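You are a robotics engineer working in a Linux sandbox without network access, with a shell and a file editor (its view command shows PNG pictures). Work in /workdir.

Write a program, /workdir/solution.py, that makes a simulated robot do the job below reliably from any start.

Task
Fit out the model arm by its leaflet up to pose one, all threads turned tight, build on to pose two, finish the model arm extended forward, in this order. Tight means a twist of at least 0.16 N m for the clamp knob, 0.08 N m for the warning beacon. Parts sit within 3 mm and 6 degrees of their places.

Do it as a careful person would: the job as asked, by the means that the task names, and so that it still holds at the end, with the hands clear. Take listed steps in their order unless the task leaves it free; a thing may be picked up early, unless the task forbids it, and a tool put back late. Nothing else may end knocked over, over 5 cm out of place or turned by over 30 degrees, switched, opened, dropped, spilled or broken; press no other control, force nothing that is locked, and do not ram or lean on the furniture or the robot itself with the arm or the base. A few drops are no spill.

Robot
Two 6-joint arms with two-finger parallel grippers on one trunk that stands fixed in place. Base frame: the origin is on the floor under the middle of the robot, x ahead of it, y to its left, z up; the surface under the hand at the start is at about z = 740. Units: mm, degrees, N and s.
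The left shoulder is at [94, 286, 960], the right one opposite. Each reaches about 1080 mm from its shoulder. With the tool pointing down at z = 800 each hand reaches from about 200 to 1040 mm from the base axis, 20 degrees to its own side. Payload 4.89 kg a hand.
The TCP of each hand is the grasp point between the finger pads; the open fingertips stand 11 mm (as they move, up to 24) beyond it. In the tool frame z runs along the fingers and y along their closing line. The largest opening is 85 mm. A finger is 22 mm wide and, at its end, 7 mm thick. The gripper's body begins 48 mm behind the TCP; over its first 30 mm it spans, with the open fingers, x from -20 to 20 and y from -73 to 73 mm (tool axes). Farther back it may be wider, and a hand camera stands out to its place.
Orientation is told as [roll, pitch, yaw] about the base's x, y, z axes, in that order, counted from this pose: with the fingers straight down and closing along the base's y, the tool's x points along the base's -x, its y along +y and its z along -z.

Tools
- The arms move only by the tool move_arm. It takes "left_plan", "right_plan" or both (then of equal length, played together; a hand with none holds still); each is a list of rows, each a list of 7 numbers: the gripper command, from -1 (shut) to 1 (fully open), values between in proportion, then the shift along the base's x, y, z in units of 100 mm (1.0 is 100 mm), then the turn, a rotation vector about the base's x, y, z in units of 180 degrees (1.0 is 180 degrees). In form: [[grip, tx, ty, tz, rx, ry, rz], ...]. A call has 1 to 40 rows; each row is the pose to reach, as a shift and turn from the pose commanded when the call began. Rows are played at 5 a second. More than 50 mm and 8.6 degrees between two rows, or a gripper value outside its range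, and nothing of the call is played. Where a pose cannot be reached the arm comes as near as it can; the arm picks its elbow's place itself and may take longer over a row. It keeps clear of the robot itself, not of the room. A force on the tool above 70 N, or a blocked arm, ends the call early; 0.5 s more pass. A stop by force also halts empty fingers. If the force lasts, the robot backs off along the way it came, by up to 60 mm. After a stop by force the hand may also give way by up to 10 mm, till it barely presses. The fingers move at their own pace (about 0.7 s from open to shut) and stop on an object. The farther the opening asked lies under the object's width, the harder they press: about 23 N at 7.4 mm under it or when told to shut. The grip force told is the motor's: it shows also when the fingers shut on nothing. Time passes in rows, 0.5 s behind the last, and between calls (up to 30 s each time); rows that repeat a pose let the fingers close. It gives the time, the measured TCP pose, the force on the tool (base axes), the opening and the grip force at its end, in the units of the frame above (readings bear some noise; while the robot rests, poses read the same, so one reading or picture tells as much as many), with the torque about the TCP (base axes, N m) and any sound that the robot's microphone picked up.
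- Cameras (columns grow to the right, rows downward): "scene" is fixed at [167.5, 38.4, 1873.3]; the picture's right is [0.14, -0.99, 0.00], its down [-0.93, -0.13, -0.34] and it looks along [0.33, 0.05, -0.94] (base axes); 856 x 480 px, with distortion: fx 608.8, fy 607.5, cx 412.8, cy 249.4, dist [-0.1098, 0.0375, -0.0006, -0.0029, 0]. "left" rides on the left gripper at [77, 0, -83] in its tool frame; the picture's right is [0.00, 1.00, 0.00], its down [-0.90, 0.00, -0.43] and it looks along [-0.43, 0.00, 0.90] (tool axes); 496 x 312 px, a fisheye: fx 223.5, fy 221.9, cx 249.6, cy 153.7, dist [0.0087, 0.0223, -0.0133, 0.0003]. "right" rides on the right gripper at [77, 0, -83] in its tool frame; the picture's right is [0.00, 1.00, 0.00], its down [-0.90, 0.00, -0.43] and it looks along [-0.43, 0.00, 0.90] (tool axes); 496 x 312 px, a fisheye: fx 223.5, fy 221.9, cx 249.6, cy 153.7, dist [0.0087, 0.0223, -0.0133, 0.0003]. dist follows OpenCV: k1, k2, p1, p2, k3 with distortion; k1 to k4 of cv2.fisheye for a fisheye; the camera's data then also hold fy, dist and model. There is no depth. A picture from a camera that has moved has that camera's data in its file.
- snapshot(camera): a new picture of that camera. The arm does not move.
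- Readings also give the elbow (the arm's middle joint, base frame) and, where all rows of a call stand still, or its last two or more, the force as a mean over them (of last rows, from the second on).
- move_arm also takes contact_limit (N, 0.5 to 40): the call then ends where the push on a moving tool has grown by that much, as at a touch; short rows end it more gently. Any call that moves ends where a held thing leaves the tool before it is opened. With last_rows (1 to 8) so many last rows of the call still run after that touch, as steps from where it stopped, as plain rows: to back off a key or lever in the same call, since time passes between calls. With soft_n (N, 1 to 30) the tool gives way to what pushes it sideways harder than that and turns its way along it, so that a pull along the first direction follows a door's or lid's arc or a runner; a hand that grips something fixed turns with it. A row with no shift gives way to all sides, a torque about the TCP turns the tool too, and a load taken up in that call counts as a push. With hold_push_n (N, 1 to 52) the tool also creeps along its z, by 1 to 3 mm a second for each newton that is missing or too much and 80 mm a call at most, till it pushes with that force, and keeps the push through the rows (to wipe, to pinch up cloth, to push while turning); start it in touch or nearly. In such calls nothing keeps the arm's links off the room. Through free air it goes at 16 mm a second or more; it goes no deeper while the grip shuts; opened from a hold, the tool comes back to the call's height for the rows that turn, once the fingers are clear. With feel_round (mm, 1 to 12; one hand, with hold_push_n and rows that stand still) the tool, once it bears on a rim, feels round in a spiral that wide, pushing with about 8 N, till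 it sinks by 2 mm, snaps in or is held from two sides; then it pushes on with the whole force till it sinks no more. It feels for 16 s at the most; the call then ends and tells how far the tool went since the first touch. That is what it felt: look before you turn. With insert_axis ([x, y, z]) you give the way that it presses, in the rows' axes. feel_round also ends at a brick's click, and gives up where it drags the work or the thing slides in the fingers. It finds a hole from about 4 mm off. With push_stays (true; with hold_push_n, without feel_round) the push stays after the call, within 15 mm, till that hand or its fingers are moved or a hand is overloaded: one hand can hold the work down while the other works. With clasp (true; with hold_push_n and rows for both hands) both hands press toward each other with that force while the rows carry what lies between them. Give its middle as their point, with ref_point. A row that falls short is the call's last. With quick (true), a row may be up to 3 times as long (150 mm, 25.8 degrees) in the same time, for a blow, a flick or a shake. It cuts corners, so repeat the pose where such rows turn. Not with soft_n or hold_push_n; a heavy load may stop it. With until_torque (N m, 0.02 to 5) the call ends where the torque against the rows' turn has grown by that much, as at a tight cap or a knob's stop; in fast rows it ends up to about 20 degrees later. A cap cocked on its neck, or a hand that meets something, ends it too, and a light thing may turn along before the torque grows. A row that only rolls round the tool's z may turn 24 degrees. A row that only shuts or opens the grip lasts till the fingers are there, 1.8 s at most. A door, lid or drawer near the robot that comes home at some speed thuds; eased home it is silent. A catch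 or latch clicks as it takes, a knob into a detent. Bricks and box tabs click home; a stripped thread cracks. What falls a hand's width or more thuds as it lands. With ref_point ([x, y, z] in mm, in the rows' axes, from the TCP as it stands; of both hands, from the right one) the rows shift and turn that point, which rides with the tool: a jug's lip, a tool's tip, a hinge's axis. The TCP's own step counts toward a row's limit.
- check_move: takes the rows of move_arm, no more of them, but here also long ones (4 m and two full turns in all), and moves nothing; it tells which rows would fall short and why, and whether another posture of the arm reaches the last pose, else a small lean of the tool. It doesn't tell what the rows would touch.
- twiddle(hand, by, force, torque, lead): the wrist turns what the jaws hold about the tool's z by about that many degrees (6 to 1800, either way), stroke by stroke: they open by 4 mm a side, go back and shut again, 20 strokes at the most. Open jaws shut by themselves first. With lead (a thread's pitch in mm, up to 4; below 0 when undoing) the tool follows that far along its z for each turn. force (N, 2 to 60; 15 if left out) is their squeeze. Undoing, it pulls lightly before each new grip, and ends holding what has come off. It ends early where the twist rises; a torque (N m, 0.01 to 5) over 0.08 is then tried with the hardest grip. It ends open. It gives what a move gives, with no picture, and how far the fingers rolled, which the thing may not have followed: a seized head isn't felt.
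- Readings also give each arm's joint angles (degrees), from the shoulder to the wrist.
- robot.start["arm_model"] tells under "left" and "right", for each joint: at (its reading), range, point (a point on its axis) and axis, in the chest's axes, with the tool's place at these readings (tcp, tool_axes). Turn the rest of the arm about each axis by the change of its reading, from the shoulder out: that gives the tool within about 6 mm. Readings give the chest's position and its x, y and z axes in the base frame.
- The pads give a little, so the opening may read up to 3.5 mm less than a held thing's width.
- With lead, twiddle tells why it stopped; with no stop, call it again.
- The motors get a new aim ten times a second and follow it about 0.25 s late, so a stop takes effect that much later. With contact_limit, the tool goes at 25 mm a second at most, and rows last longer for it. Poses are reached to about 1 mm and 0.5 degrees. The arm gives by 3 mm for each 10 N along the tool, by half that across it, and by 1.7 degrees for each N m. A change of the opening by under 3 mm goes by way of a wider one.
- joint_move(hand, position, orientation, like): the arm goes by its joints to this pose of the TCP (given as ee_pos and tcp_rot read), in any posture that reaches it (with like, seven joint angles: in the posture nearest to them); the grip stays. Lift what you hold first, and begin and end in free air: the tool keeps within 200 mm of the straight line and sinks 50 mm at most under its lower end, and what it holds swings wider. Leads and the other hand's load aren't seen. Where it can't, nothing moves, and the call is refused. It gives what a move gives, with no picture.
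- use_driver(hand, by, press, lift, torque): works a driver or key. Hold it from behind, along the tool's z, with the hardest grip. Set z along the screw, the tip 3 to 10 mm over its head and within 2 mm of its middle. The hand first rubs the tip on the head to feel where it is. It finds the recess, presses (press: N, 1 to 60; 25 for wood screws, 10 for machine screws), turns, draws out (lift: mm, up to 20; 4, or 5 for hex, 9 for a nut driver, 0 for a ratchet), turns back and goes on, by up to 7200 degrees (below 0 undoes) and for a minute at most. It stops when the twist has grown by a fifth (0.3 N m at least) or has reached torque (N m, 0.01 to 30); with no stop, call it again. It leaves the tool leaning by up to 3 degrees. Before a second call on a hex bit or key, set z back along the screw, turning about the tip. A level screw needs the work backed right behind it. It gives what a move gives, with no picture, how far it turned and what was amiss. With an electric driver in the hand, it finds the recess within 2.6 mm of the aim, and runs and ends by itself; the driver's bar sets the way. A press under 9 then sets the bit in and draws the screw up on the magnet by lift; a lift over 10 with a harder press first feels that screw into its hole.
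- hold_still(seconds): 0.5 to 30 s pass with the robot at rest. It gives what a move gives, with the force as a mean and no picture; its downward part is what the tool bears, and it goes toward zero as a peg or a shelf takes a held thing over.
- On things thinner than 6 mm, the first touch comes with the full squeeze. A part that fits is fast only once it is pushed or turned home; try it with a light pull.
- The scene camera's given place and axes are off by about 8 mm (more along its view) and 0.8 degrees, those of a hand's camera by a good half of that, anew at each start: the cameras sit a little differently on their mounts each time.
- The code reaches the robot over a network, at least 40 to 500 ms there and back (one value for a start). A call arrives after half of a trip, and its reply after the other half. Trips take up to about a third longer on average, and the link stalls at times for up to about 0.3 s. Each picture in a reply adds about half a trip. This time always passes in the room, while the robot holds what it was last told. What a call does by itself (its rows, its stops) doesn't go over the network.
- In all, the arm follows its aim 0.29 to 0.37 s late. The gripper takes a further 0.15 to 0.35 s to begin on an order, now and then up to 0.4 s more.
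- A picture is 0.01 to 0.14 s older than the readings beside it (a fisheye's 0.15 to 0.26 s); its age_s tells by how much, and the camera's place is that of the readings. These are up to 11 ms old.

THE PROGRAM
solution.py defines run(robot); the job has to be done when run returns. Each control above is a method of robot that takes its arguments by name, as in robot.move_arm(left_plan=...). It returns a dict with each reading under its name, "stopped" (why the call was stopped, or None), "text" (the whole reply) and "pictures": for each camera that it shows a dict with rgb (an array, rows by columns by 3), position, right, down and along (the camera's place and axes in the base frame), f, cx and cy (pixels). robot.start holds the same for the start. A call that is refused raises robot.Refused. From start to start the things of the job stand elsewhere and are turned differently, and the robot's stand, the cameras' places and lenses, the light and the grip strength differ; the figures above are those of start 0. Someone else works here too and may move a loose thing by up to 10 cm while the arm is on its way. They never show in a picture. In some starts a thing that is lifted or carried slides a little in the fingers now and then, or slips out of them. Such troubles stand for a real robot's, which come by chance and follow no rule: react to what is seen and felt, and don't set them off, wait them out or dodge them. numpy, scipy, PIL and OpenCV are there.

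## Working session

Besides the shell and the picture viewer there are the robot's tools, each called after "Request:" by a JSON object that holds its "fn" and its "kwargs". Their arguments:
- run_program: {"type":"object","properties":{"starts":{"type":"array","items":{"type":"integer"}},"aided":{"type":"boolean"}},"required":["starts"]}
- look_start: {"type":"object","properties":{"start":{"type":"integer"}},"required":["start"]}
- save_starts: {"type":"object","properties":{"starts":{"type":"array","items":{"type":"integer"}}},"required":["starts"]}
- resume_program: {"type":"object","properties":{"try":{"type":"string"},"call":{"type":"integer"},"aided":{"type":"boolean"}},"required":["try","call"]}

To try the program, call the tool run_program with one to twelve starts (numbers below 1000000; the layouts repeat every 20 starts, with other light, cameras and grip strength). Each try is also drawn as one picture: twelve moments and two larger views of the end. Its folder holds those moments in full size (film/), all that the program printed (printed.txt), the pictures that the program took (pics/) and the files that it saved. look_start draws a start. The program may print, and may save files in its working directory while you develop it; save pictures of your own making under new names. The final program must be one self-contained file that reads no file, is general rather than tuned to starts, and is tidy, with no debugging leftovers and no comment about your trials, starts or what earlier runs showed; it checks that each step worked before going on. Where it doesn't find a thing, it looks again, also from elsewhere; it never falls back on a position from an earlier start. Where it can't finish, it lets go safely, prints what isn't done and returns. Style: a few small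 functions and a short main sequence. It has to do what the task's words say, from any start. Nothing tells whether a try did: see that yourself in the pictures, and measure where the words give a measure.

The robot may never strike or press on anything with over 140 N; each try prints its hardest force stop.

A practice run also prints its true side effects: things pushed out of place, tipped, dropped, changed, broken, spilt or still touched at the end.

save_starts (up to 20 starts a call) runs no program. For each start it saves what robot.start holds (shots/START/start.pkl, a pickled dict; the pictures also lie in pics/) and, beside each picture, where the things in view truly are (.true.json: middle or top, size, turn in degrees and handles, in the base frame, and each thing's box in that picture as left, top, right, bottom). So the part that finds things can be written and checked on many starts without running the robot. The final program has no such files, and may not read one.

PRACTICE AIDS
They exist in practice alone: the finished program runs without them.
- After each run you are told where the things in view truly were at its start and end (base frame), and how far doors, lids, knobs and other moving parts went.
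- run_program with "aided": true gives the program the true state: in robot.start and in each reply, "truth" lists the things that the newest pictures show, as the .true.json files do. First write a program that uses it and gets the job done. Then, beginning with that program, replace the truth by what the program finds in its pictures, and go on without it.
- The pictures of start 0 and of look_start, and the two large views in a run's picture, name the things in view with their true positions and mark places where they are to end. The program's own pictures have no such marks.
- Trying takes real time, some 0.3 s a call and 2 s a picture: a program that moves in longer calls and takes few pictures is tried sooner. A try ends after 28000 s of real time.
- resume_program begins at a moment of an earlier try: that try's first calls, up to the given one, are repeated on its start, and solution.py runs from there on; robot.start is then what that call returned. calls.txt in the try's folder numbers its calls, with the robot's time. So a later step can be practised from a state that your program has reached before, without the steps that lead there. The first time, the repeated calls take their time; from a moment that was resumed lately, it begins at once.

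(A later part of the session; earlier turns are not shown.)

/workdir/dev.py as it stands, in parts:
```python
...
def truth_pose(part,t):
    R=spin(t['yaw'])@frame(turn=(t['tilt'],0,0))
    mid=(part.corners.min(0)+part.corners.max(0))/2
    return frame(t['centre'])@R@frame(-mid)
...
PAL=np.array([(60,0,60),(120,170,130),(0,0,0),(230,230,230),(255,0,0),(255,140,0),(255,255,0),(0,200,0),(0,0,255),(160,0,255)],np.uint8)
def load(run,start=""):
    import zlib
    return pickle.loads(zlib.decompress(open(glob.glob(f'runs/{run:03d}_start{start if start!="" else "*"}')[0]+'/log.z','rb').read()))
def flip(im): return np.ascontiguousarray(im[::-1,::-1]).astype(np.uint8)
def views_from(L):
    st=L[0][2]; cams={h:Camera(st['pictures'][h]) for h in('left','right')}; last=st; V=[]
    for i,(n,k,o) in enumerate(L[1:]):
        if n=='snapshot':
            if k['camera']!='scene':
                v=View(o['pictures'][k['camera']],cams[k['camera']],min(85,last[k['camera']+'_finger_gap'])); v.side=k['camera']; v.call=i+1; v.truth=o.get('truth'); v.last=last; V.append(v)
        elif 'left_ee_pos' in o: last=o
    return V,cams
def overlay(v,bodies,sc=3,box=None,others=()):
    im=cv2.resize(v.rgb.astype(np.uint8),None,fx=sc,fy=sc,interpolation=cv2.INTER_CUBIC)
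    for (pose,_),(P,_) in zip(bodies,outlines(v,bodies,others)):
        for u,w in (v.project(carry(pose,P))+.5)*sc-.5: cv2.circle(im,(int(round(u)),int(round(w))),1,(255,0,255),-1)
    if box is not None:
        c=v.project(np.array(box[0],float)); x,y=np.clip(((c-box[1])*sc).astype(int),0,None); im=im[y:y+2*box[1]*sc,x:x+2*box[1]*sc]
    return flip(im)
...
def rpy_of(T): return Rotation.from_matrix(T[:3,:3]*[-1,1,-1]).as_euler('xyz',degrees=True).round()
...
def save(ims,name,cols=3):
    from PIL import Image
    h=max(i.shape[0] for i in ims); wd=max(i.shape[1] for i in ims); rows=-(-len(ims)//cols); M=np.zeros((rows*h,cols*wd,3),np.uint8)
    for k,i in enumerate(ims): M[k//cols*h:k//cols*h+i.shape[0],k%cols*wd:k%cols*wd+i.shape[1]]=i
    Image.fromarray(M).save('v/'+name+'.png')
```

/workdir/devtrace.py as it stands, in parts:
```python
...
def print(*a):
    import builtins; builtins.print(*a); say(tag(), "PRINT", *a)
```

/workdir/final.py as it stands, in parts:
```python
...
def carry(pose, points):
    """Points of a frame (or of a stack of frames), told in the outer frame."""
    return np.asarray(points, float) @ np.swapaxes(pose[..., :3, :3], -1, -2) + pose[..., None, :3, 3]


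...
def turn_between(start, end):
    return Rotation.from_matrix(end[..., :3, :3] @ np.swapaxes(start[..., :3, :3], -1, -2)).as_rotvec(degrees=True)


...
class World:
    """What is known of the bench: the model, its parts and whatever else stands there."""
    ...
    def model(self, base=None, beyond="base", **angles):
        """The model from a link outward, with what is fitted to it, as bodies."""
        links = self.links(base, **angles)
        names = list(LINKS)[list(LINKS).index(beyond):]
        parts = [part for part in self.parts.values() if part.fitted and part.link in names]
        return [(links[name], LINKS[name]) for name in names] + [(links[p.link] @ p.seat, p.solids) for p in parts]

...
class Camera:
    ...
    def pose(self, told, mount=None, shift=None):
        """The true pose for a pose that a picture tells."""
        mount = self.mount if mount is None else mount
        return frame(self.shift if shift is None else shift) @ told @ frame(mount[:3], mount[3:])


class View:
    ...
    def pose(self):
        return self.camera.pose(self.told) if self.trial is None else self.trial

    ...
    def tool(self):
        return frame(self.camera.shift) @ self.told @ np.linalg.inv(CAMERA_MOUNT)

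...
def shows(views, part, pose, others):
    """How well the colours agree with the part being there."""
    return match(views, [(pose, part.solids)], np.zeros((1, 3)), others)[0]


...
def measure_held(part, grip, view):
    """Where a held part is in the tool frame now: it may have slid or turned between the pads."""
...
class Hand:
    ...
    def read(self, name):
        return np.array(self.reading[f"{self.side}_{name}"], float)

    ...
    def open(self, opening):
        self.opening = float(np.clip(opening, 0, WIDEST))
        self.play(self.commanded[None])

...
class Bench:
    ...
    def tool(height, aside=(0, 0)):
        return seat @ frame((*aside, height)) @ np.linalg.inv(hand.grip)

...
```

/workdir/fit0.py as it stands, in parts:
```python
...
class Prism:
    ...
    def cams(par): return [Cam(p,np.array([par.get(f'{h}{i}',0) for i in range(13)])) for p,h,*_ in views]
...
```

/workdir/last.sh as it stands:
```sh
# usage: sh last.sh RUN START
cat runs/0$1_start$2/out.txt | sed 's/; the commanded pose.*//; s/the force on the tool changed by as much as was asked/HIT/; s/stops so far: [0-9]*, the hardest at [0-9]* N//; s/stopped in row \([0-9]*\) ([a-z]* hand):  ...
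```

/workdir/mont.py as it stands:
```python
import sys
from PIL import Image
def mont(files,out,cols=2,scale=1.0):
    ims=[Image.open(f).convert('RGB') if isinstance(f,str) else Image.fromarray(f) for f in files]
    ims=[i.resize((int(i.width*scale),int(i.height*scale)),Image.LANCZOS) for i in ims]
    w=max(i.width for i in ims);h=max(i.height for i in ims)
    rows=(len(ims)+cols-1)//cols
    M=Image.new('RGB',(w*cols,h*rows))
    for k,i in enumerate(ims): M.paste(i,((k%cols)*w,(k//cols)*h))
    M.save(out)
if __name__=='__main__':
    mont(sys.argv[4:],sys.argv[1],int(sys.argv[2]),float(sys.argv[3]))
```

```bash
cd /workdir; cat >> dev.py <<'E'
def states(run,start):
    import zlib
    return pickle.loads(zlib.decompress(open(f'runs/{run:03d}_start{start}/states.z','rb').read()))
class Run:
    """replay: world and views in the state of a call"""
    def __init__(s,run,start):
        s.L=load(run,start); V,s.cams=views_from(s.L); s.V={v.call:v for v in V}; s.S=states(run,start)
    def at(s,k):
        n,name,st=s.S[k]; w=World(740.0); w.base=st['base'].copy(); w.angles=dict(st['angles'])
        ap=[x[2]['apart'] for x in s.S[:k+1] if 'apart' in x[2]]
        w.apart=ap[-1].astype(np.float32)
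        for nm,d in st['parts'].items():
            for a,b in d.items(): setattr(w.parts[nm],a,copy.deepcopy(b))
        for h,d in st['hands'].items():
            for a,b in d['cam'].items(): setattr(s.cams[h],a,b)
        return w,st
    def idx(s,name): return [k for k,x in enumerate(s.S) if x[1]==name]
    def view_after(s,n): return s.V[min(c for c in s.V if c>n)]
    def views_before(s,n,k=1): return [s.V[c] for c in sorted(c for c in s.V if c<=n)[-k:]]
E
cat > t4.py <<'E'
from dev import *
for st in (0,1,2,4,5,6):
    R=Run(17,st)
    for k in R.idx('check_held'):
        w,s=R.at(k); n=R.S[k][0]; h=s['hands'][s['cur']]
        if not h['held']: continue
        p=w.parts[h['held']]; v=R.view_after(n)
        nom=v.tool@h['grip']; c=carry(nom,[p.centre])[0]
        T=sorted([t for t in v.truth if t['name'] in p.name],key=lambda t:np.linalg.norm(t['centre']-c))
        if not T: print(st,n,p.name,'not in truth'); continue
        t=T[0]; tp=truth_pose(p,t)
        d=(t['centre']-c)@v.tool[:3,:3]
        az=nom[:3,2]; tz=tp[:3,2]
        ang=np.degrees(np.cross(az,tz))@v.tool[:3,:3]
        g=measure_held(p,h['grip'],v); m=(carry(g,[p.centre])-carry(h['grip'],[p.centre]))[0]
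        print(st,n,f"{p.name:17s}",'true d',d.round(1),'ang',ang.round(0),'| meas',m.round(1),turn_between(h['grip'],g)[1].round(1), 't',t['tilt'])
E
python3 t4.py
```

```text
0 74 rear clamp knob   true d [1.  0.4 0.4] ang [-0.  0. -0.] | meas [-0.4 -0.1  0.1] -0.1 t 0
0 129 front clamp knob  true d [-0.9  1.  -0.3] ang [-0.  0. -0.] | meas [-0.4 -0.   0.2] -0.0 t 0
0 183 red motor         true d [ 0.3 -1.1  0.1] ang [ 0. -0. -0.] | meas [-0.3  0.2 -0. ] -0.3 t 0
0 217 stop button       true d [0.8 1.  0.7] ang [-0.  0. -0.] | meas [ 0.2  0.2 -0.2] -0.1 t 0
0 254 warning beacon    true d [1.2 0.1 0. ] ang [-0.  0. -0.] | meas [ 0.1 -0.1  0.2] 0.1 t 0
0 322 yellow motor      true d [-0.2  0.   1.1] ang [0. 0. 0.] | meas [-0.4 -0.1  0.3] -0.3 t 90
0 360 white encoder     true d [ 1.1  0.2 -1.7] ang [-0.  0. -0.] | meas [-1.4 -0.1  1.4] -5.5 t 90
0 414 green motor       true d [ 1.  -0.1 -0.3] ang [-0. -0. -1.] | meas [-0.3 -0.1  0.1] -0.1 t 90
0 447 orange encoder    true d [ 0.6  0.6 -1.5] ang [-2. -1. -2.] | meas [ 1.5  0.2 -1.5] 13.4 t 90
0 489 orange encoder    true d [-1.3 -0.2  1.4] ang [-10.  -5.  -6.] | meas [0.2 0.  0.4] -0.0 t 13
0 515 orange encoder    true d [ 0.3  0.5 -1.1] ang [0. 0. 0.] | meas [-0.2  0.1 -0.1] -0.0 t 90
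0 565 blue motor        true d [0.6 0.2 0.1] ang [ 0. -0.  0.] | meas [ 0.  -0.   0.2] 0.1 t 90
0 612 force sensor      true d [-0.1  0.8 -0.3] ang [0. 6. 0.] | meas [-0.   0.2  0. ] -0.0 t 87
1 92 rear clamp knob   true d [-0.8 -0.5 -0.7] ang [0. 0. 0.] | meas [-0.5 -0.   0.1] 0.0 t 0
1 150 front clamp knob  true d [ 0.1 -0.7  0.2] ang [-0.  0. -0.] | meas [-0.6  0.   0.1] 0.0 t 0
1 209 red motor         true d [-0.2  1.1  0.2] ang [ 0.  0. -0.] | meas [ 0.3  0.1 -0.3] -0.2 t 0
1 252 stop button       true d [-1.  -0.1  1. ] ang [ 0. -0. -0.] | meas [-0.   0.3 -0. ] 0.1 t 0
1 295 warning beacon    true d [-1.  -0.1 -0.2] ang [ 0. -0.  0.] | meas [-0.  -0.1  0. ] 0.2 t 0
1 367 yellow motor      true d [-1.  -0.1  0.3] ang [-0.  0. -0.] | meas [-0.3  0.  -0.1] -0.1 t 90
1 409 white encoder     true d [-1.2  0.7  0.1] ang [ 2. -0.  1.] | meas [-4.   0.1  1.7] -10.3 t 90
1 681 white encoder     true d [-0.5 -0.1  1.1] ang [-0. -1. -1.] | meas [-0.1  0.   0.6] -5.5 t 91
1 726 white encoder     true d [-0.3  0.  -0.5] ang [2. 5. 6.] | meas [0. 0. 0.] 0.0 t 84
2 94 rear clamp knob   true d [-1.1  0.4  0.7] ang [ 0. -0.  0.] | meas [-0.4 -0.   0.2] -0.0 t 0
2 154 front clamp knob  true d [ 0.8 -1.9 -0. ] ang [ 0. -0.  0.] | meas [-0.5 -0.   0.1] -0.0 t 0
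2 218 red motor         true d [0.2 2.  0.4] ang [-0. -0.  0.] | meas [ 0.3  0.1 -0.4] -0.4 t 0
2 263 stop button       true d [-1.  -1.   1.1] ang [-1.  0.  0.] | meas [ 0.  -0.   0.2] -0.1 t 1
2 309 warning beacon    true d [-0.9  1.4  0.7] ang [0. 0. 0.] | meas [-0.1  0.1 -0. ] 0.2 t 0
2 384 yellow motor      true d [-1.9  0.3  1.2] ang [-0. -0. -0.] | meas [-0.6 -0.   0.3] -0.3 t 90
2 429 yellow motor      true d [-1.   0.8  0.9] ang [-0.  0. -0.] | meas [-0.2 -0.1  0.2] -0.1 t 90
2 462 yellow motor      true d [-0.7  0.   0.9] ang [ 0. -0.  0.] | meas [-0.1 -0.   0.3] -0.2 t 90
2 502 white encoder     true d [-0.7  0.   0.9] ang [1. 0. 1.] | meas [-1.5 -0.2  1. ] -9.7 t 90
2 580 green motor       true d [-1.2  0.6  1.1] ang [-0. -0. -0.] | meas [-0.3 -0.   0.4] 0.2 t 90
2 617 orange encoder    true d [-0.2  1.   1.1] ang [-1. -0. -0.] | meas [-2.6 -0.   0.9] -12.3 t 90
2 675 blue motor        true d [-0.8 -0.2  1.4] ang [-0.  0. -0.] | meas [-0.1  0.   0.1] -0.3 t 90
2 729 force sensor      true d [-0.2  1.1  1.1] ang [ 0. -0. -0.] | meas [ 0.1 -0.   0.5] -0.0 t 85
2 771 model hand        true d [-0.3 -1.6  1. ] ang [1. 0. 0.] | meas [0.2 0.2 0.2] 0.6 t 83
4 88 rear clamp knob   true d [-0.8 -0.   0.2] ang [-0.  0. -0.] | meas [-0.3 -0.   0.4] -0.0 t 0
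4 150 front clamp knob  true d [-0.4 -0.8 -0.2] ang [-0.  0. -0.] | meas [-0.5  0.1  0.3] -0.0 t 0
4 255 red motor         true d [-0.3  1.2  0.2] ang [ 0. -0. -0.] | meas [ 0.1  0.  -0.3] -0.1 t 0
4 297 stop button       true d [ 0.2 -0.5  1.2] ang [ 0. -0. -0.] | meas [0.1 0.  0.3] -0.1 t 0
4 343 warning beacon    true d [-0.4  0.6 -0. ] ang [-0.  1. -0.] | meas [-0.3  0.  -0. ] 0.1 t 1
4 421 yellow motor      true d [-1.   0.   0.8] ang [0. 0. 1.] | meas [-0.3 -0.1  0.5] -0.2 t 90
4 476 white encoder     true d [-0.3  0.1  0.6] ang [-1.  0. -1.] | meas [-2.4 -0.1  1.5] -11.9 t 90
4 576 green motor       true d [ 0.   0.6 -0.3] ang [0. 0. 0.] | meas [-0.4  0.   0.2] -0.1 t 90
4 618 green motor       true d [0.3 0.6 0.1] ang [-0.  0. -0.] | meas [-0.2  0.   0.3] 0.0 t 90
4 646 green motor       true d [0.2 0.7 0.2] ang [-0.  0. -1.] | meas [-0.  -0.   0.1] 0.2 t 89
4 684 orange encoder    true d [0.5 0.3 0.8] ang [-0. -0. -0.] | meas [-2.4  0.1  4.4] 7.8 t 90
4 743 blue motor        true d [0.1 0.1 0.5] ang [0. 0. 0.] | meas [-0.3  0.1 -0. ] 0.3 t 90
4 795 force sensor      true d [ 0.2 -0.9  0.8] ang [40.  6. 40.] | meas [0.  0.  0.4] -0.1 t 85
4 833 model hand        true d [ 0.9 -0.   1.1] ang [ 0. -9. -0.] | meas [0.4 0.2 0.3] 0.3 t 85
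5 98 rear clamp knob   true d [0.2 1.4 0.2] ang [ 0. -0.  0.] | meas [-0.4 -0.   0.2] -0.0 t 0
5 171 front clamp knob  true d [-0.3 -0.9  0.3] ang [ 0. -0.  0.] | meas [-0.4 -0.   0.4] -0.0 t 0
6 91 rear clamp knob   true d [2.  0.2 0.3] ang [ 0. -0.  0.] | meas [-0.4 -0.1  0.2] -0.0 t 0
6 155 front clamp knob  true d [-0.4  1.2 -0.4] ang [-0. -0. -0.] | meas [-0.5 -0.1  0.1] 0.1 t 0
6 217 red motor         true d [-0.2 -1.6 -0.4] ang [-0.  0.  0.] | meas [ 0.  -0.  -0.4] -0.3 t 0
6 262 stop button       true d [0.9 1.4 0.4] ang [-0.  0.  0.] | meas [ 0.1 -0.   0.2] -0.1 t 0
6 301 warning beacon    true d [ 1.2 -1.1  0.5] ang [0. 0. 0.] | meas [-0.2 -0.2  0.2] 0.1 t 0
6 372 yellow motor      true d [ 1.2 -0.2  0.7] ang [-0.  0. -0.] | meas [-0.7 -0.1  0.2] 0.0 t 90
6 417 white encoder     true d [ 0.8 -0.  -1.9] ang [-0. -0. -0.] | meas [-0.4  0.  -0.2] 0.0 t 90
6 477 green motor       true d [1.9 0.1 0.6] ang [ 0. -0.  0.] | meas [-0.5  0.   0.2] 0.0 t 90
6 521 orange encoder    true d [ 0.9 -0.3 -1.3] ang [0. 0. 0.] | meas [ 0.4 -0.   0.3] 7.5 t 90
6 564 orange encoder    true d [1.4 0.2 0.7] ang [-1. -7. -0.] | meas [-0.4  0.   0.1] -0.1 t 7
6 595 orange encoder    true d [ 1.  -0.6 -1.4] ang [0. 0. 0.] | meas [-1.1 -0.  -0.1] -7.0 t 90
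6 656 blue motor        true d [1.5 0.3 0. ] ang [ 0. -0.  0.] | meas [-0.3 -0.   0. ] 0.2 t 90
6 712 force sensor      true d [-0.2 -1.6  0.9] ang [-0. -0.  0.] | meas [ 0.1 -0.   0.4] 0.3 t 90
6 757 model hand        true d [ 0.7  1.7 -0.2] ang [ 0. -0.  0.] | meas [0.1 0.2 0. ] -0.2 t 90
```

```bash
cd /workdir; cat > t5.py <<'E'
from dev import *
ims=[]
for st,calls in ((1,(409,681)),(2,(502,617)),(4,(476,684)),(0,(360,447)),(6,(521,))):
    R=Run(17,st)
    for k in R.idx('check_held'):
        n=R.S[k][0]
        if n not in calls: continue
        w,s=R.at(k); h=s['hands'][s['cur']]
        p=w.parts[h['held']]; v=R.view_after(n); nom=v.tool@h['grip']
        ims.append(overlay(v,[(nom,p.solids)],4,(nom[:3,3],60)))
save(ims,'enc',3)
E
python3 t5.py
```

```text
(no output)
```

View /workdir/v/enc.png

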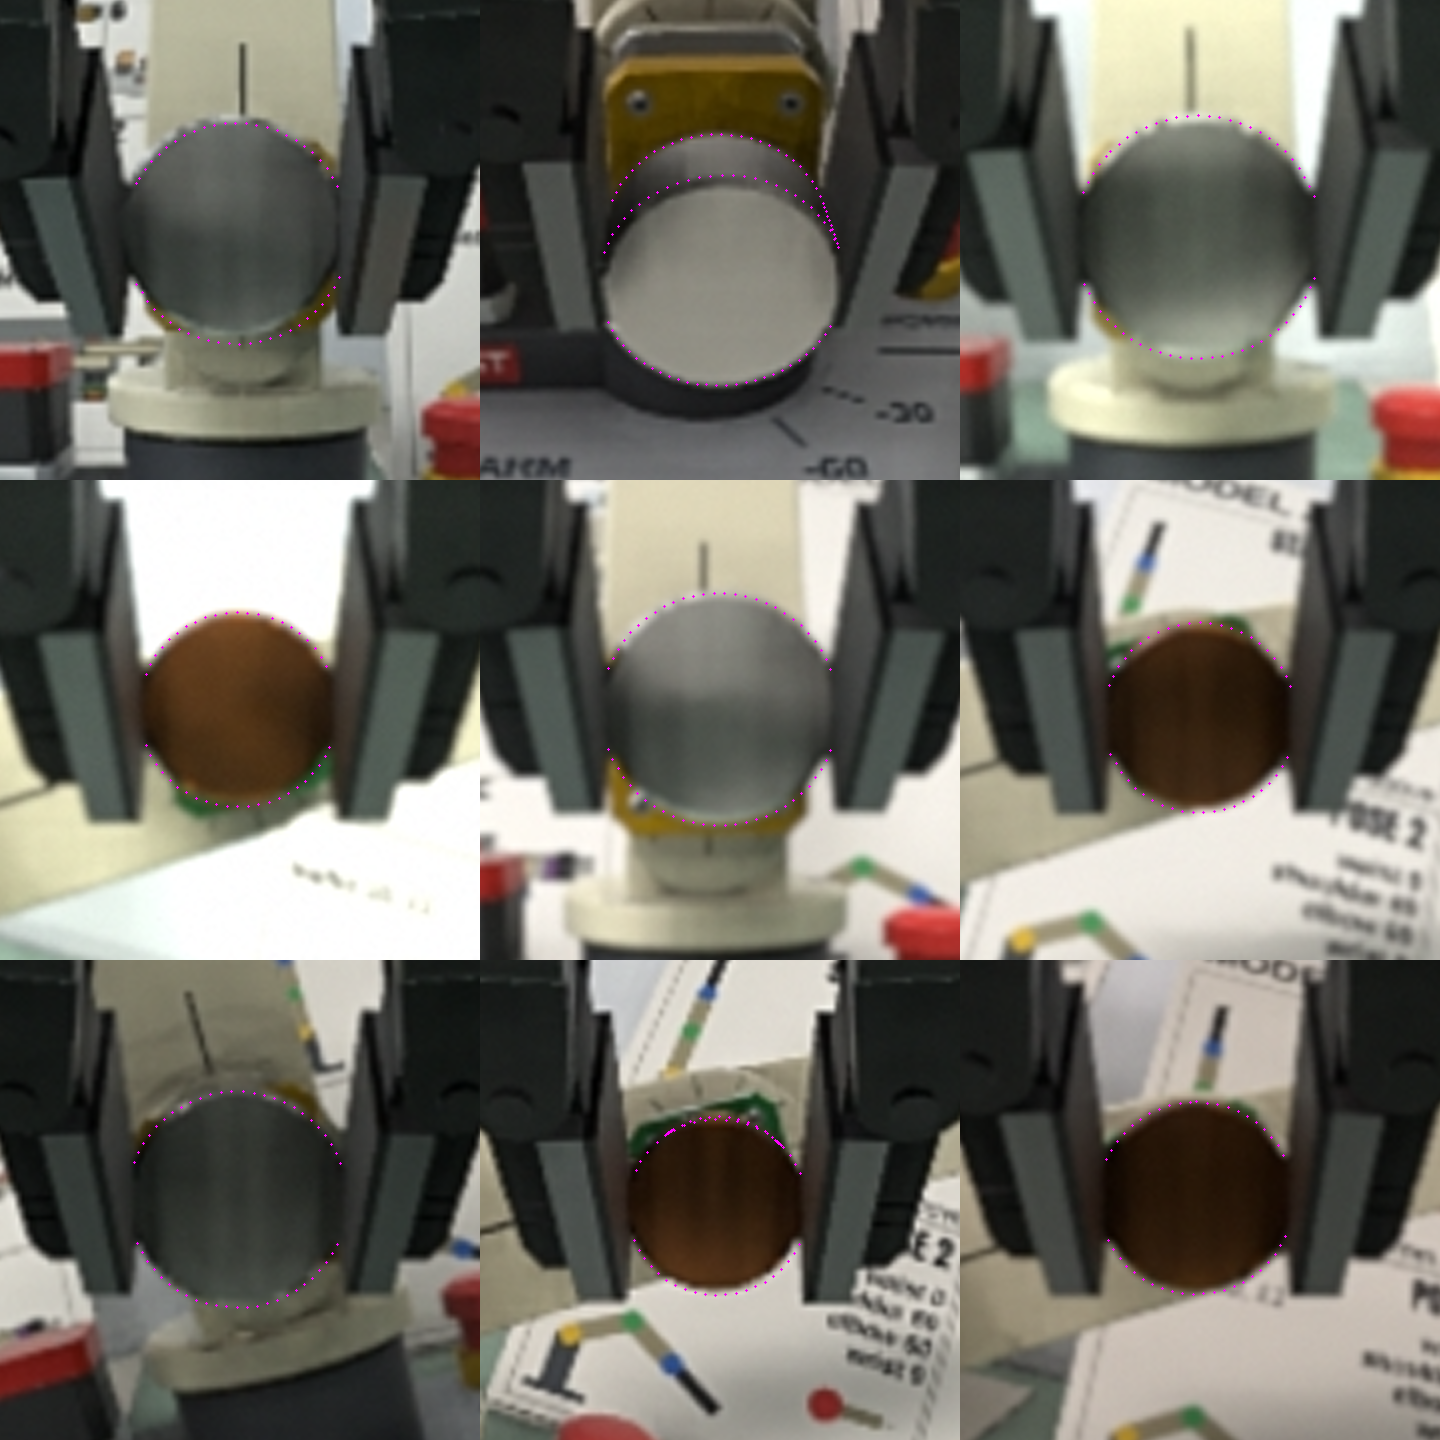

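```bash
cd /workdir; sh last.sh 17 2 | cut -c1-110 | awk '/take == yellow motor/{f=1} f' | head -48; echo; sh last.sh 17 4 | cut -c1-110 | awk '/take == green motor/{f=1} f' | head -52
```

```text
 375 739 take == yellow motor left [-0 -10 -24] gap 34.7
 382 746 seat 2 d [-0.3 0.3 -0.1] 0.1
 386 751 held [0 -10 -0] d [-0.6 -0 0.3] -0.3 err [-1.5 -0.3 0.6] y-90 t90
 389 757 l 3.5 rel [0.1 -0.2 8.2] F [-1.6 -0.2 -0.3] gap 34.7 r8 HIT
 391 761 l 3.5 rel [0 0.3 8.4] F [-0.7 0.8 -0.5] gap 34.7 r11 HIT
 393 765 l 3.5 rel [-0.9 -0 9.2] F [-0.3 -0.1 0.5] gap 34.7 r11 HIT
 395 769 l 3.5 rel [-0.1 -1.2 8.7] F [-0.9 0.6 -0.5] gap 34.7 r11 HIT
 398 774 l 3.5 rel [-0 -0.7 8.3] F [-0.6 -0.3 0.1] gap 34.7 r12 HIT
 400 779 l 3.5 rel [0.8 -0.1 8] F [0.2 0.1 -2.6] gap 34.7 r13 HIT
 402 783 l 3.5 rel [0.2 0.9 8.8] F [-0.1 -0.5 -2.1] gap 34.7 r13 HIT
 405 788 l 3.5 rel [-0.1 0.6 8.4] F [0.3 0.1 -0.4] gap 34.7 r9 HIT
 407 792 l 3.5 rel [-2.3 0.1 9.6] F [-0.7 -0.1 -2.5] gap 34.7 r11 HIT
 409 796 l 3.5 rel [-2 -1.5 9.7] F [-1.4 0 -2.1] gap 34.7 r12 HIT
 411 800 l 3.5 rel [-1.7 -2.3 9.8] F [-1 0.1 -1.3] gap 34.7 r9 HIT
 413 805 l 3.5 rel [0.7 -1.1 8.6] F [-0.9 0.8 -2] gap 34.7 r14 HIT
 415 809 l 3.5 rel [1 -0.6 8.4] F [-0.1 -0.1 -1.5] gap 34.7 r12 HIT
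 417 813 l 3.5 rel [3 0.4 9.7] F [-0.5 0.4 -1.9] gap 34.7 r11 HIT
 419 818 l 3.5 rel [0.9 0.2 8.3] F [-0.4 -0.5 -1.5] gap 34.7 r13 HIT
 421 822 l 3.5 rel [0.9 2.9 9.6] F [-0.9 0.2 -2] gap 34.7 r11 HIT
 423 826 l 3.5 rel [-1 1.2 9.1] F [-0.5 -0.1 -0.4] gap 34.7 r13 HIT
 425 830 l 3.5 rel [-1.9 1.6 9.6] F [-0.5 0 -1.7] gap 34.7 r9 HIT
 428 833 PRINT the yellow motor does not go on
 431 836 held [-0 -10 -24] d [-0.2 -0.1 0.2] -0.1 err [-1.1 -0.4 0.6] y-114 t90
 441 853 loose True yaw -114 err [-1 -0.7 1] y-114 t90
 447 863 loose True yaw -114 err [-1 -0.7 1.3] y-114 t90
 450 868 take == yellow motor left [0 -10 -24] gap 34.7
 458 877 seat 2 d [-0 0 0.3] 0.0
 464 884 held [-0 -10 0] d [-0.1 -0 0.3] -0.2 err [-0.7 -0 0.5] y-90 t90
 466 889 l 3.5 rel [0.3 0.5 7] F [0 -0.5 -1.6] gap 34.7 
 467 892 l 8 rel [0 0.4 -0.2] F [-1.7 -0.3 -0.2] gap 34.7 heard: snap r10 HIT
 477 904 joints 0.84 [-0.2 -0 0.5 0.3] true [-0.2 -0.1 -0 -0]
 477 904 seated yellow motor 0.67 err [-1.5 -0.2 0.7] y-90 t90
 482 915 loose True yaw 90 err [-0.8 -0.6 0.9] y165 t0
 488 925 loose True yaw 90 err [-0.7 -0.8 0.8] y165 t0
 492 932 take == white encoder right [0 40 -45] gap 31.8
 498 940 seat 2 d [-0.5 0.3 -0.3] 0.2
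 504 947 held [-0 -50 -0] d [-1.5 -0.2 1] -9.7 err [0.6 -0.2 0.6] y-91 t90
 507 952 r 3.5 rel [0.9 0.4 6.8] F [-0.8 0.5 0.6] gap 31.8 r9 HIT
 509 956 r 3.5 rel [-0.7 -0.1 7.6] F [-1.1 0.5 0.3] gap 31.8 r10 HIT
 511 960 r 3.5 rel [0.7 1.2 7.2] F [-0.9 -0.5 0.2] gap 31.8 r10 HIT
 513 964 r 3.5 rel [0 1 7.3] F [-0.6 -0.5 0.6] gap 31.8 r10 HIT
 515 968 r 3.5 rel [-0.4 -0 7.7] F [-0.9 -0.4 0.7] gap 31.8 r12 HIT
 517 972 r 3.5 rel [-0.6 -0.6 7.6] F [0.2 0.9 1.3] gap 31.8 r10 HIT
 519 976 r 3.5 rel [0 -0.8 7.2] F [-0.2 -1 -0.1] gap 31.8 r10 HIT
 521 980 r 3.5 rel [1.3 -0.6 5.6] F [-1.1 0.5 1.9] gap 31.8 
 522 983 r 8 rel [0.3 -0.3 -1.7] F [-5.3 -0.9 0.6] gap 31.8 heard: snap
 533 997 joints 0.81 [-0.4 -0.2 0.3 -0.3] true [-0.3 -0.1 -0 -0]
 533 997 seated white encoder 0.18 err [-0.7 0 0.7] y-90 t90

 567 1030 take == green motor right [0 -15 24] gap 28.0
 574 1037 seat 2 d [-0.3 0.1 -1.4] 0.5
 578 1041 held [-32 -13 8] d [-0.4 0 0.2] -0.1 err [0.5 -0.6 0] y-90 t90
 580 1045 r 3.5 rel [-0.1 0.2 8.7] F [-0.6 1 -0.5] gap 28.0 r10 HIT
 582 1049 r 3.5 rel [0.4 -0.1 8.2] F [-0.6 0.7 -0.8] gap 28.0 r11 HIT
 584 1053 r 3.5 rel [-0.3 -0.8 8.7] F [-0.7 -0.3 -1.3] gap 28.0 r11 HIT
 586 1057 r 3.5 rel [1.1 -1 8.5] F [-1.5 1.6 -1.4] gap 28.0 r11 HIT
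 588 1061 r 3.5 rel [1 0.6 9] F [-0.6 -0.4 -0.4] gap 28.0 r11 HIT
 590 1064 r 3.5 rel [0.3 1.5 10] F [-0.2 0.4 -0.5] gap 28.0 r8 HIT
 592 1068 r 3.5 rel [-0.7 0.6 8.9] F [-0.6 -0.4 -1.1] gap 28.0 r12 HIT
 594 1072 r 3.5 rel [-0.3 -0.8 8.5] F [-0.1 -0.1 -0.6] gap 28.0 r10 HIT
 596 1076 r 3.5 rel [-0.4 -1 8.6] F [0 -0.1 -1.1] gap 28.0 r12 HIT
 598 1080 r 3.5 rel [0.5 -2.8 10.1] F [-0.7 -0.1 -1.5] gap 28.0 r10 HIT
 600 1084 r 3.5 rel [1.2 -1.4 8.9] F [0.5 0.1 -1.6] gap 28.0 r11 HIT
 603 1089 r 3.5 rel [3.7 0.4 10.1] F [-0.6 -0.2 -0.8] gap 28.0 r11 HIT
 605 1093 r 3.5 rel [0.8 1.7 10.1] F [-0.2 0 -1.8] gap 28.0 r12 HIT
 607 1096 r 3.5 rel [0 2.9 10] F [-0.7 0.3 0.1] gap 28.0 r9 HIT
 609 1100 r 3.5 rel [-1.6 1.8 10.1] F [-0.3 -0.2 -0.4] gap 28.0 r9 HIT
 611 1104 r 3.5 rel [-1.1 0.4 9.4] F [-0.2 -1.1 -1.5] gap 28.0 r11 HIT
 613 1107 r 3.5 rel [-3.5 -1 9.9] F [0.4 0.4 -1.9] gap 28.0 r8 HIT
 615 1112 r 3.5 rel [-0.5 -1.1 8.5] F [-0.2 -0.2 -0.3] gap 28.0 r14 HIT
 617 1114 PRINT the green motor does not go on
 620 1118 held [-0 -15 24] d [-0.2 0 0.3] 0.0 err [0.7 -0.3 -0.1] y-66 t90
 627 1130 loose True yaw -68 err [0.3 -1.2 0.3] y-66 t90
 634 1140 loose True yaw -67 err [0.2 -0.8 0.3] y-66 t90
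 637 1144 take == green motor right [0 -15 23] gap 28.2
 644 1151 seat 2 d [-0.2 -0.4 -1.6] 0.6
 648 1155 held [-32 -13 8] d [-0 -0 0.1] 0.2 err [0.2 -0.5 0.6] y-89 t89
 650 1160 r 3.5 rel [0.1 -0.3 7] F [0 0.1 -0.5] gap 28.2 
 651 1163 r 8 rel [0 -0.6 0.6] F [-0.3 0.2 0] gap 28.2 heard: snap r10 HIT
 661 1175 joints 0.82 [0 59.5 -0.1 -0.1] true [0 59.3 0.4 0.3]
 661 1175 seated green motor 0.14 err [-0.5 -0.9 0.1] y-90 t90
 664 1180 loose True yaw 90 err [-0.4 -0.4 0.5] y42 t0
 670 1192 loose True yaw 90 err [-0.6 -0.7 0.5] y42 t0
 673 1196 take == orange encoder right [0 40 -90] gap 26.2
 680 1206 seat 2 d [-0.3 0.2 0.1] 0.1
 686 1212 held [-23 -48 18] d [-2.4 0.1 4.4] 7.8 err [4.6 -0.2 -0] y90 t90
 688 1217 r 3.5 rel [-0.7 0.9 5.2] F [-0.9 -0.4 0] gap 26.2 
 689 1218 r 8 rel [-0.5 1.2 4.8] F [-0.8 -0.1 -0.8] gap 26.2 r5 HIT
 690 1221 r 13 rel [-0.8 2.4 2.8] F [-1.4 0.9 1] gap 26.2 r8 HIT
 691 1224 r 22 rel [0.2 0.6 -3.8] F [-3.6 -1 -1.8] gap 26.2 
 702 1237 joints 0.82 [-0 59.7 -0.5 0.8] true [0 59.4 0.5 0.4]
 702 1237 seated orange encoder 1.99 err [2.2 -0.1 0.8] y89 t91
 702 1237 PRINT the orange encoder is not home
 702 1237 choose_hold == elbow 60 right [0.82 -0.57 -0] [8.73 4.39 55]
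 721 1272 joints 0.82 [-0.2 60.6 56.9 1.7] true [-0.2 60.2 57.8 0.5]
 725 1277 loose True yaw -74 err [-0.1 -0.7 0.3] y-74 t90
 730 1286 loose True yaw -74 err [-0.2 -0.1 0.2] y-74 t90
 733 1290 take == blue motor right [0 -20 16] gap 20.2
 740 1298 seat 2 d [-0.6 -0.5 -0.3] 0.2
 745 1303 held [29 -18 -9] d [-0.3 0.1 -0] 0.3 err [0.1 -0.3 0.6] y-90 t90
 747 1308 r 3.5 rel [0.4 0.2 5.3] F [-0.6 0.9 -0.3] gap 20.2 
```

```bash
cd /workdir; for s in 0 2 4 6; do sh last.sh 17 $s | cut -c1-120 | awk '/take == force sensor/{f=1} f' | grep -v "loose\|spot_parts" | head -19; echo; done; echo; for s in 0 1 2 4 5 6; do grep -c snap runs/017_start$s/out.txt; done; sh last.sh 17 6 | cut -c1-120 | head -42
```

```text
 604 1123 take == force sensor right [0 45 -8] gap 35.9
 610 1132 seat 2 d [0.2 -0.1 0] 0.6
 614 1136 held [0 -42 90] d [-0 0.2 0] -0.0 err [0.6 0.2 -0.3] y180 t87
 616 1142 r 3.5 rel [0.2 -0.4 4.2] F [0.3 -0.5 -1.2] gap 35.9 
 617 1144 r 8 rel [-0.1 -1.1 -0] F [0.6 -4.9 -1] gap 35.9 heard: snap
 627 1158 joints 0.88 [-0.2 61.1 58.2 -32.4] true [-0.1 61.1 58.3 -31.7]
 627 1158 seated force sensor -0.32 err [-0.1 -0.3 1.1] y180 t88
 630 1163 PRINT the model hand is not where it was
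 664 1216 PRINT the model hand is not where it was
 698 1267 PRINT the model hand is not where it was
 731 1318 PRINT the model hand is not where it was
 765 1369 PRINT the model hand is not where it was
 798 1420 PRINT the model hand is not where it was
 831 1470 PRINT the model hand is not where it was
 863 1518 PRINT the model hand is not where it was
 863 1518 Traceback (most recent last):
 File "solution.py", line 1600, in run
 try: _run(RB[0])
 ~~~~^^^^^^^

 719 1298 take == force sensor right [0 -40 15] gap 35.9
 727 1308 seat 2 d [-0.4 0.3 -0.2] 0.7
 731 1313 held [-0 45 -90] d [0.1 -0 0.5] -0.0 err [-1.2 -0.2 0.6] y0 t85
 733 1318 r 3.5 rel [-0.2 -0.9 4.5] F [1.1 -1.4 -2] gap 35.9 
 734 1321 r 8 rel [0.1 -1.1 0.4] F [0.4 -6.8 -1.2] gap 35.9 heard: snap
 746 1337 joints 0.80 [-0.4 61.2 55.5 -33.4] true [-0.4 61.2 55.7 -32.4]
 746 1337 seated force sensor -0.24 err [-1.6 0.1 1.5] y0 t84
 759 1359 take == model hand right [0 35 29] gap 41.9
 767 1370 seat 2 d [-0.3 -1.3 0.3] 0.3
 773 1377 held [0 -48 89] d [0.2 0.2 0.2] 0.6 err [-1.8 -0.9 0.2] y-1 t83
 776 1384 r 3.5 rel [-0.3 -0.3 4.2] F [0.4 0.2 -1.5] gap 41.9 
 777 1386 r 8 rel [-0.4 0.1 0.6] F [1.7 -5.2 -1] gap 41.9 heard: snap
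 789 1403 joints 0.79 [-0.6 61.1 55.7 -32.7] true [-0.6 61.3 55.6 -32.9]
 789 1403 seated model hand -0.42 err [-1.7 0.3 1.1] y-1 t84
 791 1408 end cpu 42.904197799

 787 1372 take == force sensor right [-0 45 -35] gap 36.0
 793 1381 seat 2 d [-1.1 0.1 -0.2] 1.0
 797 1385 held [-0 -40 90] d [0 0 0.4] -0.1 err [-1 -0.2 0.4] y-94 t85
 799 1390 r 3.5 rel [0.5 -0.3 5.3] F [-0.1 0.4 -3] gap 36.0 
 800 1393 r 8 rel [0.8 0.4 0.3] F [0.7 -6.4 -1.8] gap 36.0 heard: snap
 812 1409 joints 0.79 [-0 61 57.4 -34.3] true [0 60.9 57.6 -33.3]
 812 1409 seated force sensor -0.17 err [-0.3 -0.5 1] y-100 t85
 823 1429 take == model hand right [-1 -40 -79] gap 41.9
 831 1439 seat 2 d [-0.3 -1.7 0.1] 1.5
 835 1444 held [0 45 -90] d [0.4 0.2 0.3] 0.3 err [0.2 -1 0.2] y-180 t85
 838 1450 r 3.5 rel [0.3 0.4 7.4] F [-0.5 0.7 -0.7] gap 41.9 r12 HIT
 840 1454 r 3.5 rel [0.6 -0.1 4.7] F [0.4 -0.3 -0.7] gap 41.9 
 841 1456 r 8 rel [-0.1 -0.1 1] F [-0.1 -1.2 -0.9] gap 41.9 heard: snap r8 HIT
 849 1467 joints 0.80 [-0.1 61.1 57.5 -33.6] true [-0.1 61.1 57.7 -33.6]
 849 1467 seated model hand -0.16 err [-0.4 -0.4 1.2] y180 t85
 851 1473 end cpu 50.514120709

 701 1263 take == force sensor right [-0 -40 -1] gap 35.7
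 709 1274 seat 2 d [0.6 -1.5 -0.6] 2.7
 714 1280 held [-22 48 -107] d [0.1 -0 0.4] 0.3 err [1.7 -0.2 0.1] y180 t90
 717 1286 r 3.5 rel [0.6 -0.1 5.3] F [-1.1 -0.3 -3.1] gap 35.7 
 718 1289 r 8 rel [0.8 0 0.4] F [-0.4 -7.8 -1] gap 35.7 heard: snap
 730 1306 joints 0.84 [-0.5 62.8 59.7 -33.3] true [-0.5 62.8 59.7 -32.3]
 730 1306 seated force sensor -0.5 err [1.5 0.3 1.7] y180 t90
 745 1331 take == model hand right [0 45 -75] gap 42.0
 754 1344 seat 2 d [0 -1.4 -0] 1.5
 759 1350 held [0 -45 90] d [0.1 0.2 0] -0.2 err [1.5 0.6 0.3] y180 t90
 762 1356 r 3.5 rel [0.7 0 6.8] F [-0.2 -0.6 -0.7] gap 42.0 
 766 1363 r 3.5 rel [-0.1 0.1 6.3] F [2 -1.5 -1.5] gap 42.0 
 768 1367 r 8 rel [-0.7 0.5 0] F [1.2 -0.4 -1.2] gap 42.0 heard: snap r9 HIT
 776 1378 joints 0.84 [-0.6 62.9 59.7 -33] true [-0.7 63 59.8 -33]
 776 1378 seated model hand -0.6 err [1.9 0.3 1.1] y179 t90
 777 1383 end cpu 44.288272839


8
3
9
8
0
9
 37 46 spot_parts rea:680,255,t0 fro:549,190,t0 red:561,282,t0 sto:507,-251,t0 war:698,362,t0 yel:539,82,t90 whi:482,-11
 70 99 calibrate 0.86 [720.97 30.14 740.47] [-29.99 -0.07 0.06 0.16] [array([1.59, 3.16, -1.83, 0.34, 0.15, -0.06]), arr
 73 104 loose True yaw 90 err [1.4 -0.8 0.4] y95 t0
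 79 114 loose True yaw 90 err [1.5 -0.5 0.3] y95 t0
 82 119 take == rear clamp knob left [-0 0 0] gap 28.2
 89 126 seat 2 d [-0.1 -0 0.1] 0.0
 93 130 held [0 0 0] d [-0.4 -0.1 0.2] -0.0 err [2.3 -0.2 0.1] y95 t0
 96 135 l 3.5 rel [-0.2 0.5 11.7] F [1.1 -0.6 0.5] gap 28.2 r10 HIT
 98 139 l 3.5 rel [0.5 -0.2 11.2] F [1.8 0.7 -1.1] gap 28.2 r9 HIT
 101 145 l 3.5 rel [0.8 0.8 9.3] F [0.3 -0.7 -0.3] gap 28.2 
 102 146 l 3 rel [1.1 0.3 7.2] F [1.6 0.2 1.5] gap 27.8 r4 HIT
 123 237 l twiddle rel [0.8 0.2 -0.1] F [-0.8 -0.2 -0.6] gap 41.6 rolled: 115.0 strokes: 2
 125 256 l twiddle rel [1.2 0.3 -0.7] F [0.6 -0.1 -0.2] gap 41.2 rolled: 28.0 strokes: 2 TIGHT
 133 265 joints 0.83 [-29.9 -0.4 0.1 0.2] true [-30 0 0 -0]
 133 265 seated rear clamp knob 0.33 err [0.7 0.1 0.5] y95 t0
 136 270 loose True yaw 90 err [0.8 0 0.3] y104 t0
 141 279 loose True yaw 90 err [0.9 0.1 0.2] y104 t0
 145 285 take == front clamp knob left [0 0 -0] gap 27.2
 152 294 seat 2 d [0.4 0.2 0.1] 0.0
 157 300 held [-0 0 120] d [-0.5 -0.1 0.1] 0.1 err [1 0.7 -0.5] y-135 t0
 159 304 l 3.5 rel [-0.1 -0.8 12] F [0.2 0.1 1] gap 27.2 r9 HIT
 161 308 l 3.5 rel [-0 -0.1 11.5] F [-1.6 1.4 -0.4] gap 27.2 r10 HIT
 163 313 l 3.5 rel [-0.7 0.2 8.6] F [0.7 -0.6 0] gap 27.2 
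 164 314 l 3 rel [-0.3 0.6 7.3] F [-0.3 -0.4 -0.2] gap 27.2 r4 HIT
 185 409 l twiddle rel [-0.2 1 -0.5] F [0.1 -0.5 -0.7] gap 41.3 rolled: 18.0 strokes: 2 TIGHT
 193 420 joints 0.85 [-30.2 -1.4 0.1 0.2] true [-30 0 0 -0]
 193 420 seated front clamp knob 0.26 err [1.1 0.1 0.5] y-134 t0
 197 426 loose True yaw 153 err [0.8 -0.3 0.4] y-116 t0
 203 436 loose True yaw 155 err [0.8 0.2 -0.1] y-116 t0
 207 442 take == red motor left [-0 -15 -25] gap 34.8
 215 451 seat 2 d [0.1 0.4 0.3] 0.0
 219 455 held [-0 -15 -90] d [0 -0 -0.4] -0.3 err [1.6 0.2 -0] y180 t0
 221 460 l 3.5 rel [0.1 0 7.6] F [0 -0.3 -1.5] gap 34.8 r11 HIT
 222 463 l 8 rel [0.4 -0.1 1] F [0 0.7 -1] gap 34.8 
 224 466 l 13 rel [0.3 -0.2 -0.2] F [-1.1 -2 5.9] gap 34.8 heard: snap
 237 484 joints 0.84 [-30 0.2 0.1 0.2] true [-30 0 0 -0]
 237 484 seated red motor 0.02 err [0.9 0.1 0.5] y180 t0
 242 495 loose True yaw 90 err [1.1 -0.4 0.7] y-134 t0
 248 505 loose True yaw 90 err [1.1 -0.3 0.7] y-134 t0
 252 512 take == stop button right [0 -20 -30] gap 33.5
 260 521 seat 2 d [0.2 0.4 -0.2] 0.0
 264 526 held [-0 -20 60] d [0.1 -0 0.2] -0.1 err [1.5 -0.2 0.5] y-43 t0
```

```bash
cd /workdir; cat > t5.py <<'E'
from dev import *
ims=[]
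for st,calls,name in ((5,(240,297,373,426),'red motor'),(0,(630,664),'model hand')):
    R=Run(17,st)
    for k in R.idx('measure_loose'):
        n=R.S[k][0]
        if not any(abs(n-c)<2 for c in calls): continue
        w,s=R.at(k); p=w.parts[name]; v=R.views_before(n)[0]
        print(st,n,p.pose[:3,3],rpy_of(v.tool),v.tool[:3,3],shows([v],p,p.pose,w.model()),[ (t['centre'],t['yaw']) for t in v.truth if t['name']==name])
        ims.append(overlay(v,[(p.pose,p.solids)],1)); ims.append(flip(PAL[v.colours]))
save(ims,'enc',4)
E
python3 t5.py; sh last.sh 17 5 | cut -c1-170 | grep -B8 -m1 "not between"; sh last.sh 17 0 | cut -c1-170 | grep -A12 "seated force"
```

```text
5 240 [417.6  400.25 739.91] [  0. -15. 160.] [418.42 396.89 775.85] 0.6132741474272574 [([418.0, 402.0, 758.0], -20.0)]
5 297 [417.52 400.22 739.88] [ -0. -15. 160.] [417.28 398.33 772.9 ] 0.6089913384223687 [([418.0, 402.0, 758.0], -20.0)]
5 373 [417.45 400.32 739.89] [ -0. -15. 160.] [417.9  399.64 774.02] 0.6097702914731353 [([418.0, 402.0, 758.0], -20.0)]
5 426 [417.41 400.31 739.86] [ -0. -15. 160.] [417.08 400.11 775.1 ] 0.6278236017021936 [([418.0, 402.0, 758.0], -20.0)]
0 630 [660.57 -27.17 738.59] [ 0. 10. -0.] [708.1  -28.53 920.41] 0.470761427298897 [([676.0, -28.0, 763.0], -165.0)]
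0 664 [683.54 -34.54 740.02] [ 0. 20. -0.] [736.89 -30.44 864.44] 0.22944588273338534 [([676.0, -28.0, 763.0], -165.0)]
 197 383 l 3.5 rel [-1.2 0 9.5] F [2 0.8 0.9] gap 28.0 
 198 385 l 3 rel [-0.7 0.3 7.9] F [1.1 -0.8 0.1] gap 28.0 r4 HIT
 207 416 l rel [-0.5 -0.5 6.4] F [0.1 0 -0.4] gap 27.1 r7 the held thing left the tool
 222 487 l twiddle rel [-0.4 -0.4 1.6] F [0.1 -1.1 0.5] gap 41.2 rolled: 77.0 strokes: 3 TIGHT
 230 497 joints 0.80 [-30.1 -0.7 -0.1 0.1] true [-30 0 0 -0]
 230 497 seated front clamp knob 0.47 err [-0.7 -1 0.2] y31 t0
 233 502 loose True yaw 70 err [-0.4 -1.7 -0.1] y-20 t0
 240 518 loose False yaw 70 err [-0.5 -1.7 0.5] y-20 t0
 243 522 PRINT the red motor was not between the fingers
 627 1158 seated force sensor -0.32 err [-0.1 -0.3 1.1] y180 t88
 630 1163 loose False yaw 63 err [-15.4 1 0] y-165 t0
 630 1163 PRINT the model hand is not where it was
 659 1201 spot_parts mod:681,-30,t0
 664 1216 loose False yaw 131 err [6.9 -6.9 0] y-165 t0
 664 1216 PRINT the model hand is not where it was
 694 1253 spot_parts mod:676,-30,t0
 698 1267 loose False yaw 144 err [-5.6 3.5 0] y-165 t0
 698 1267 PRINT the model hand is not where it was
 727 1304 spot_parts mod:678,-29,t0
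 731 1318 loose False yaw 146 err [-6.5 3.5 0] y-165 t0
 731 1318 PRINT the model hand is not where it was
 759 1353 spot_parts mod:678,-33,t0
```

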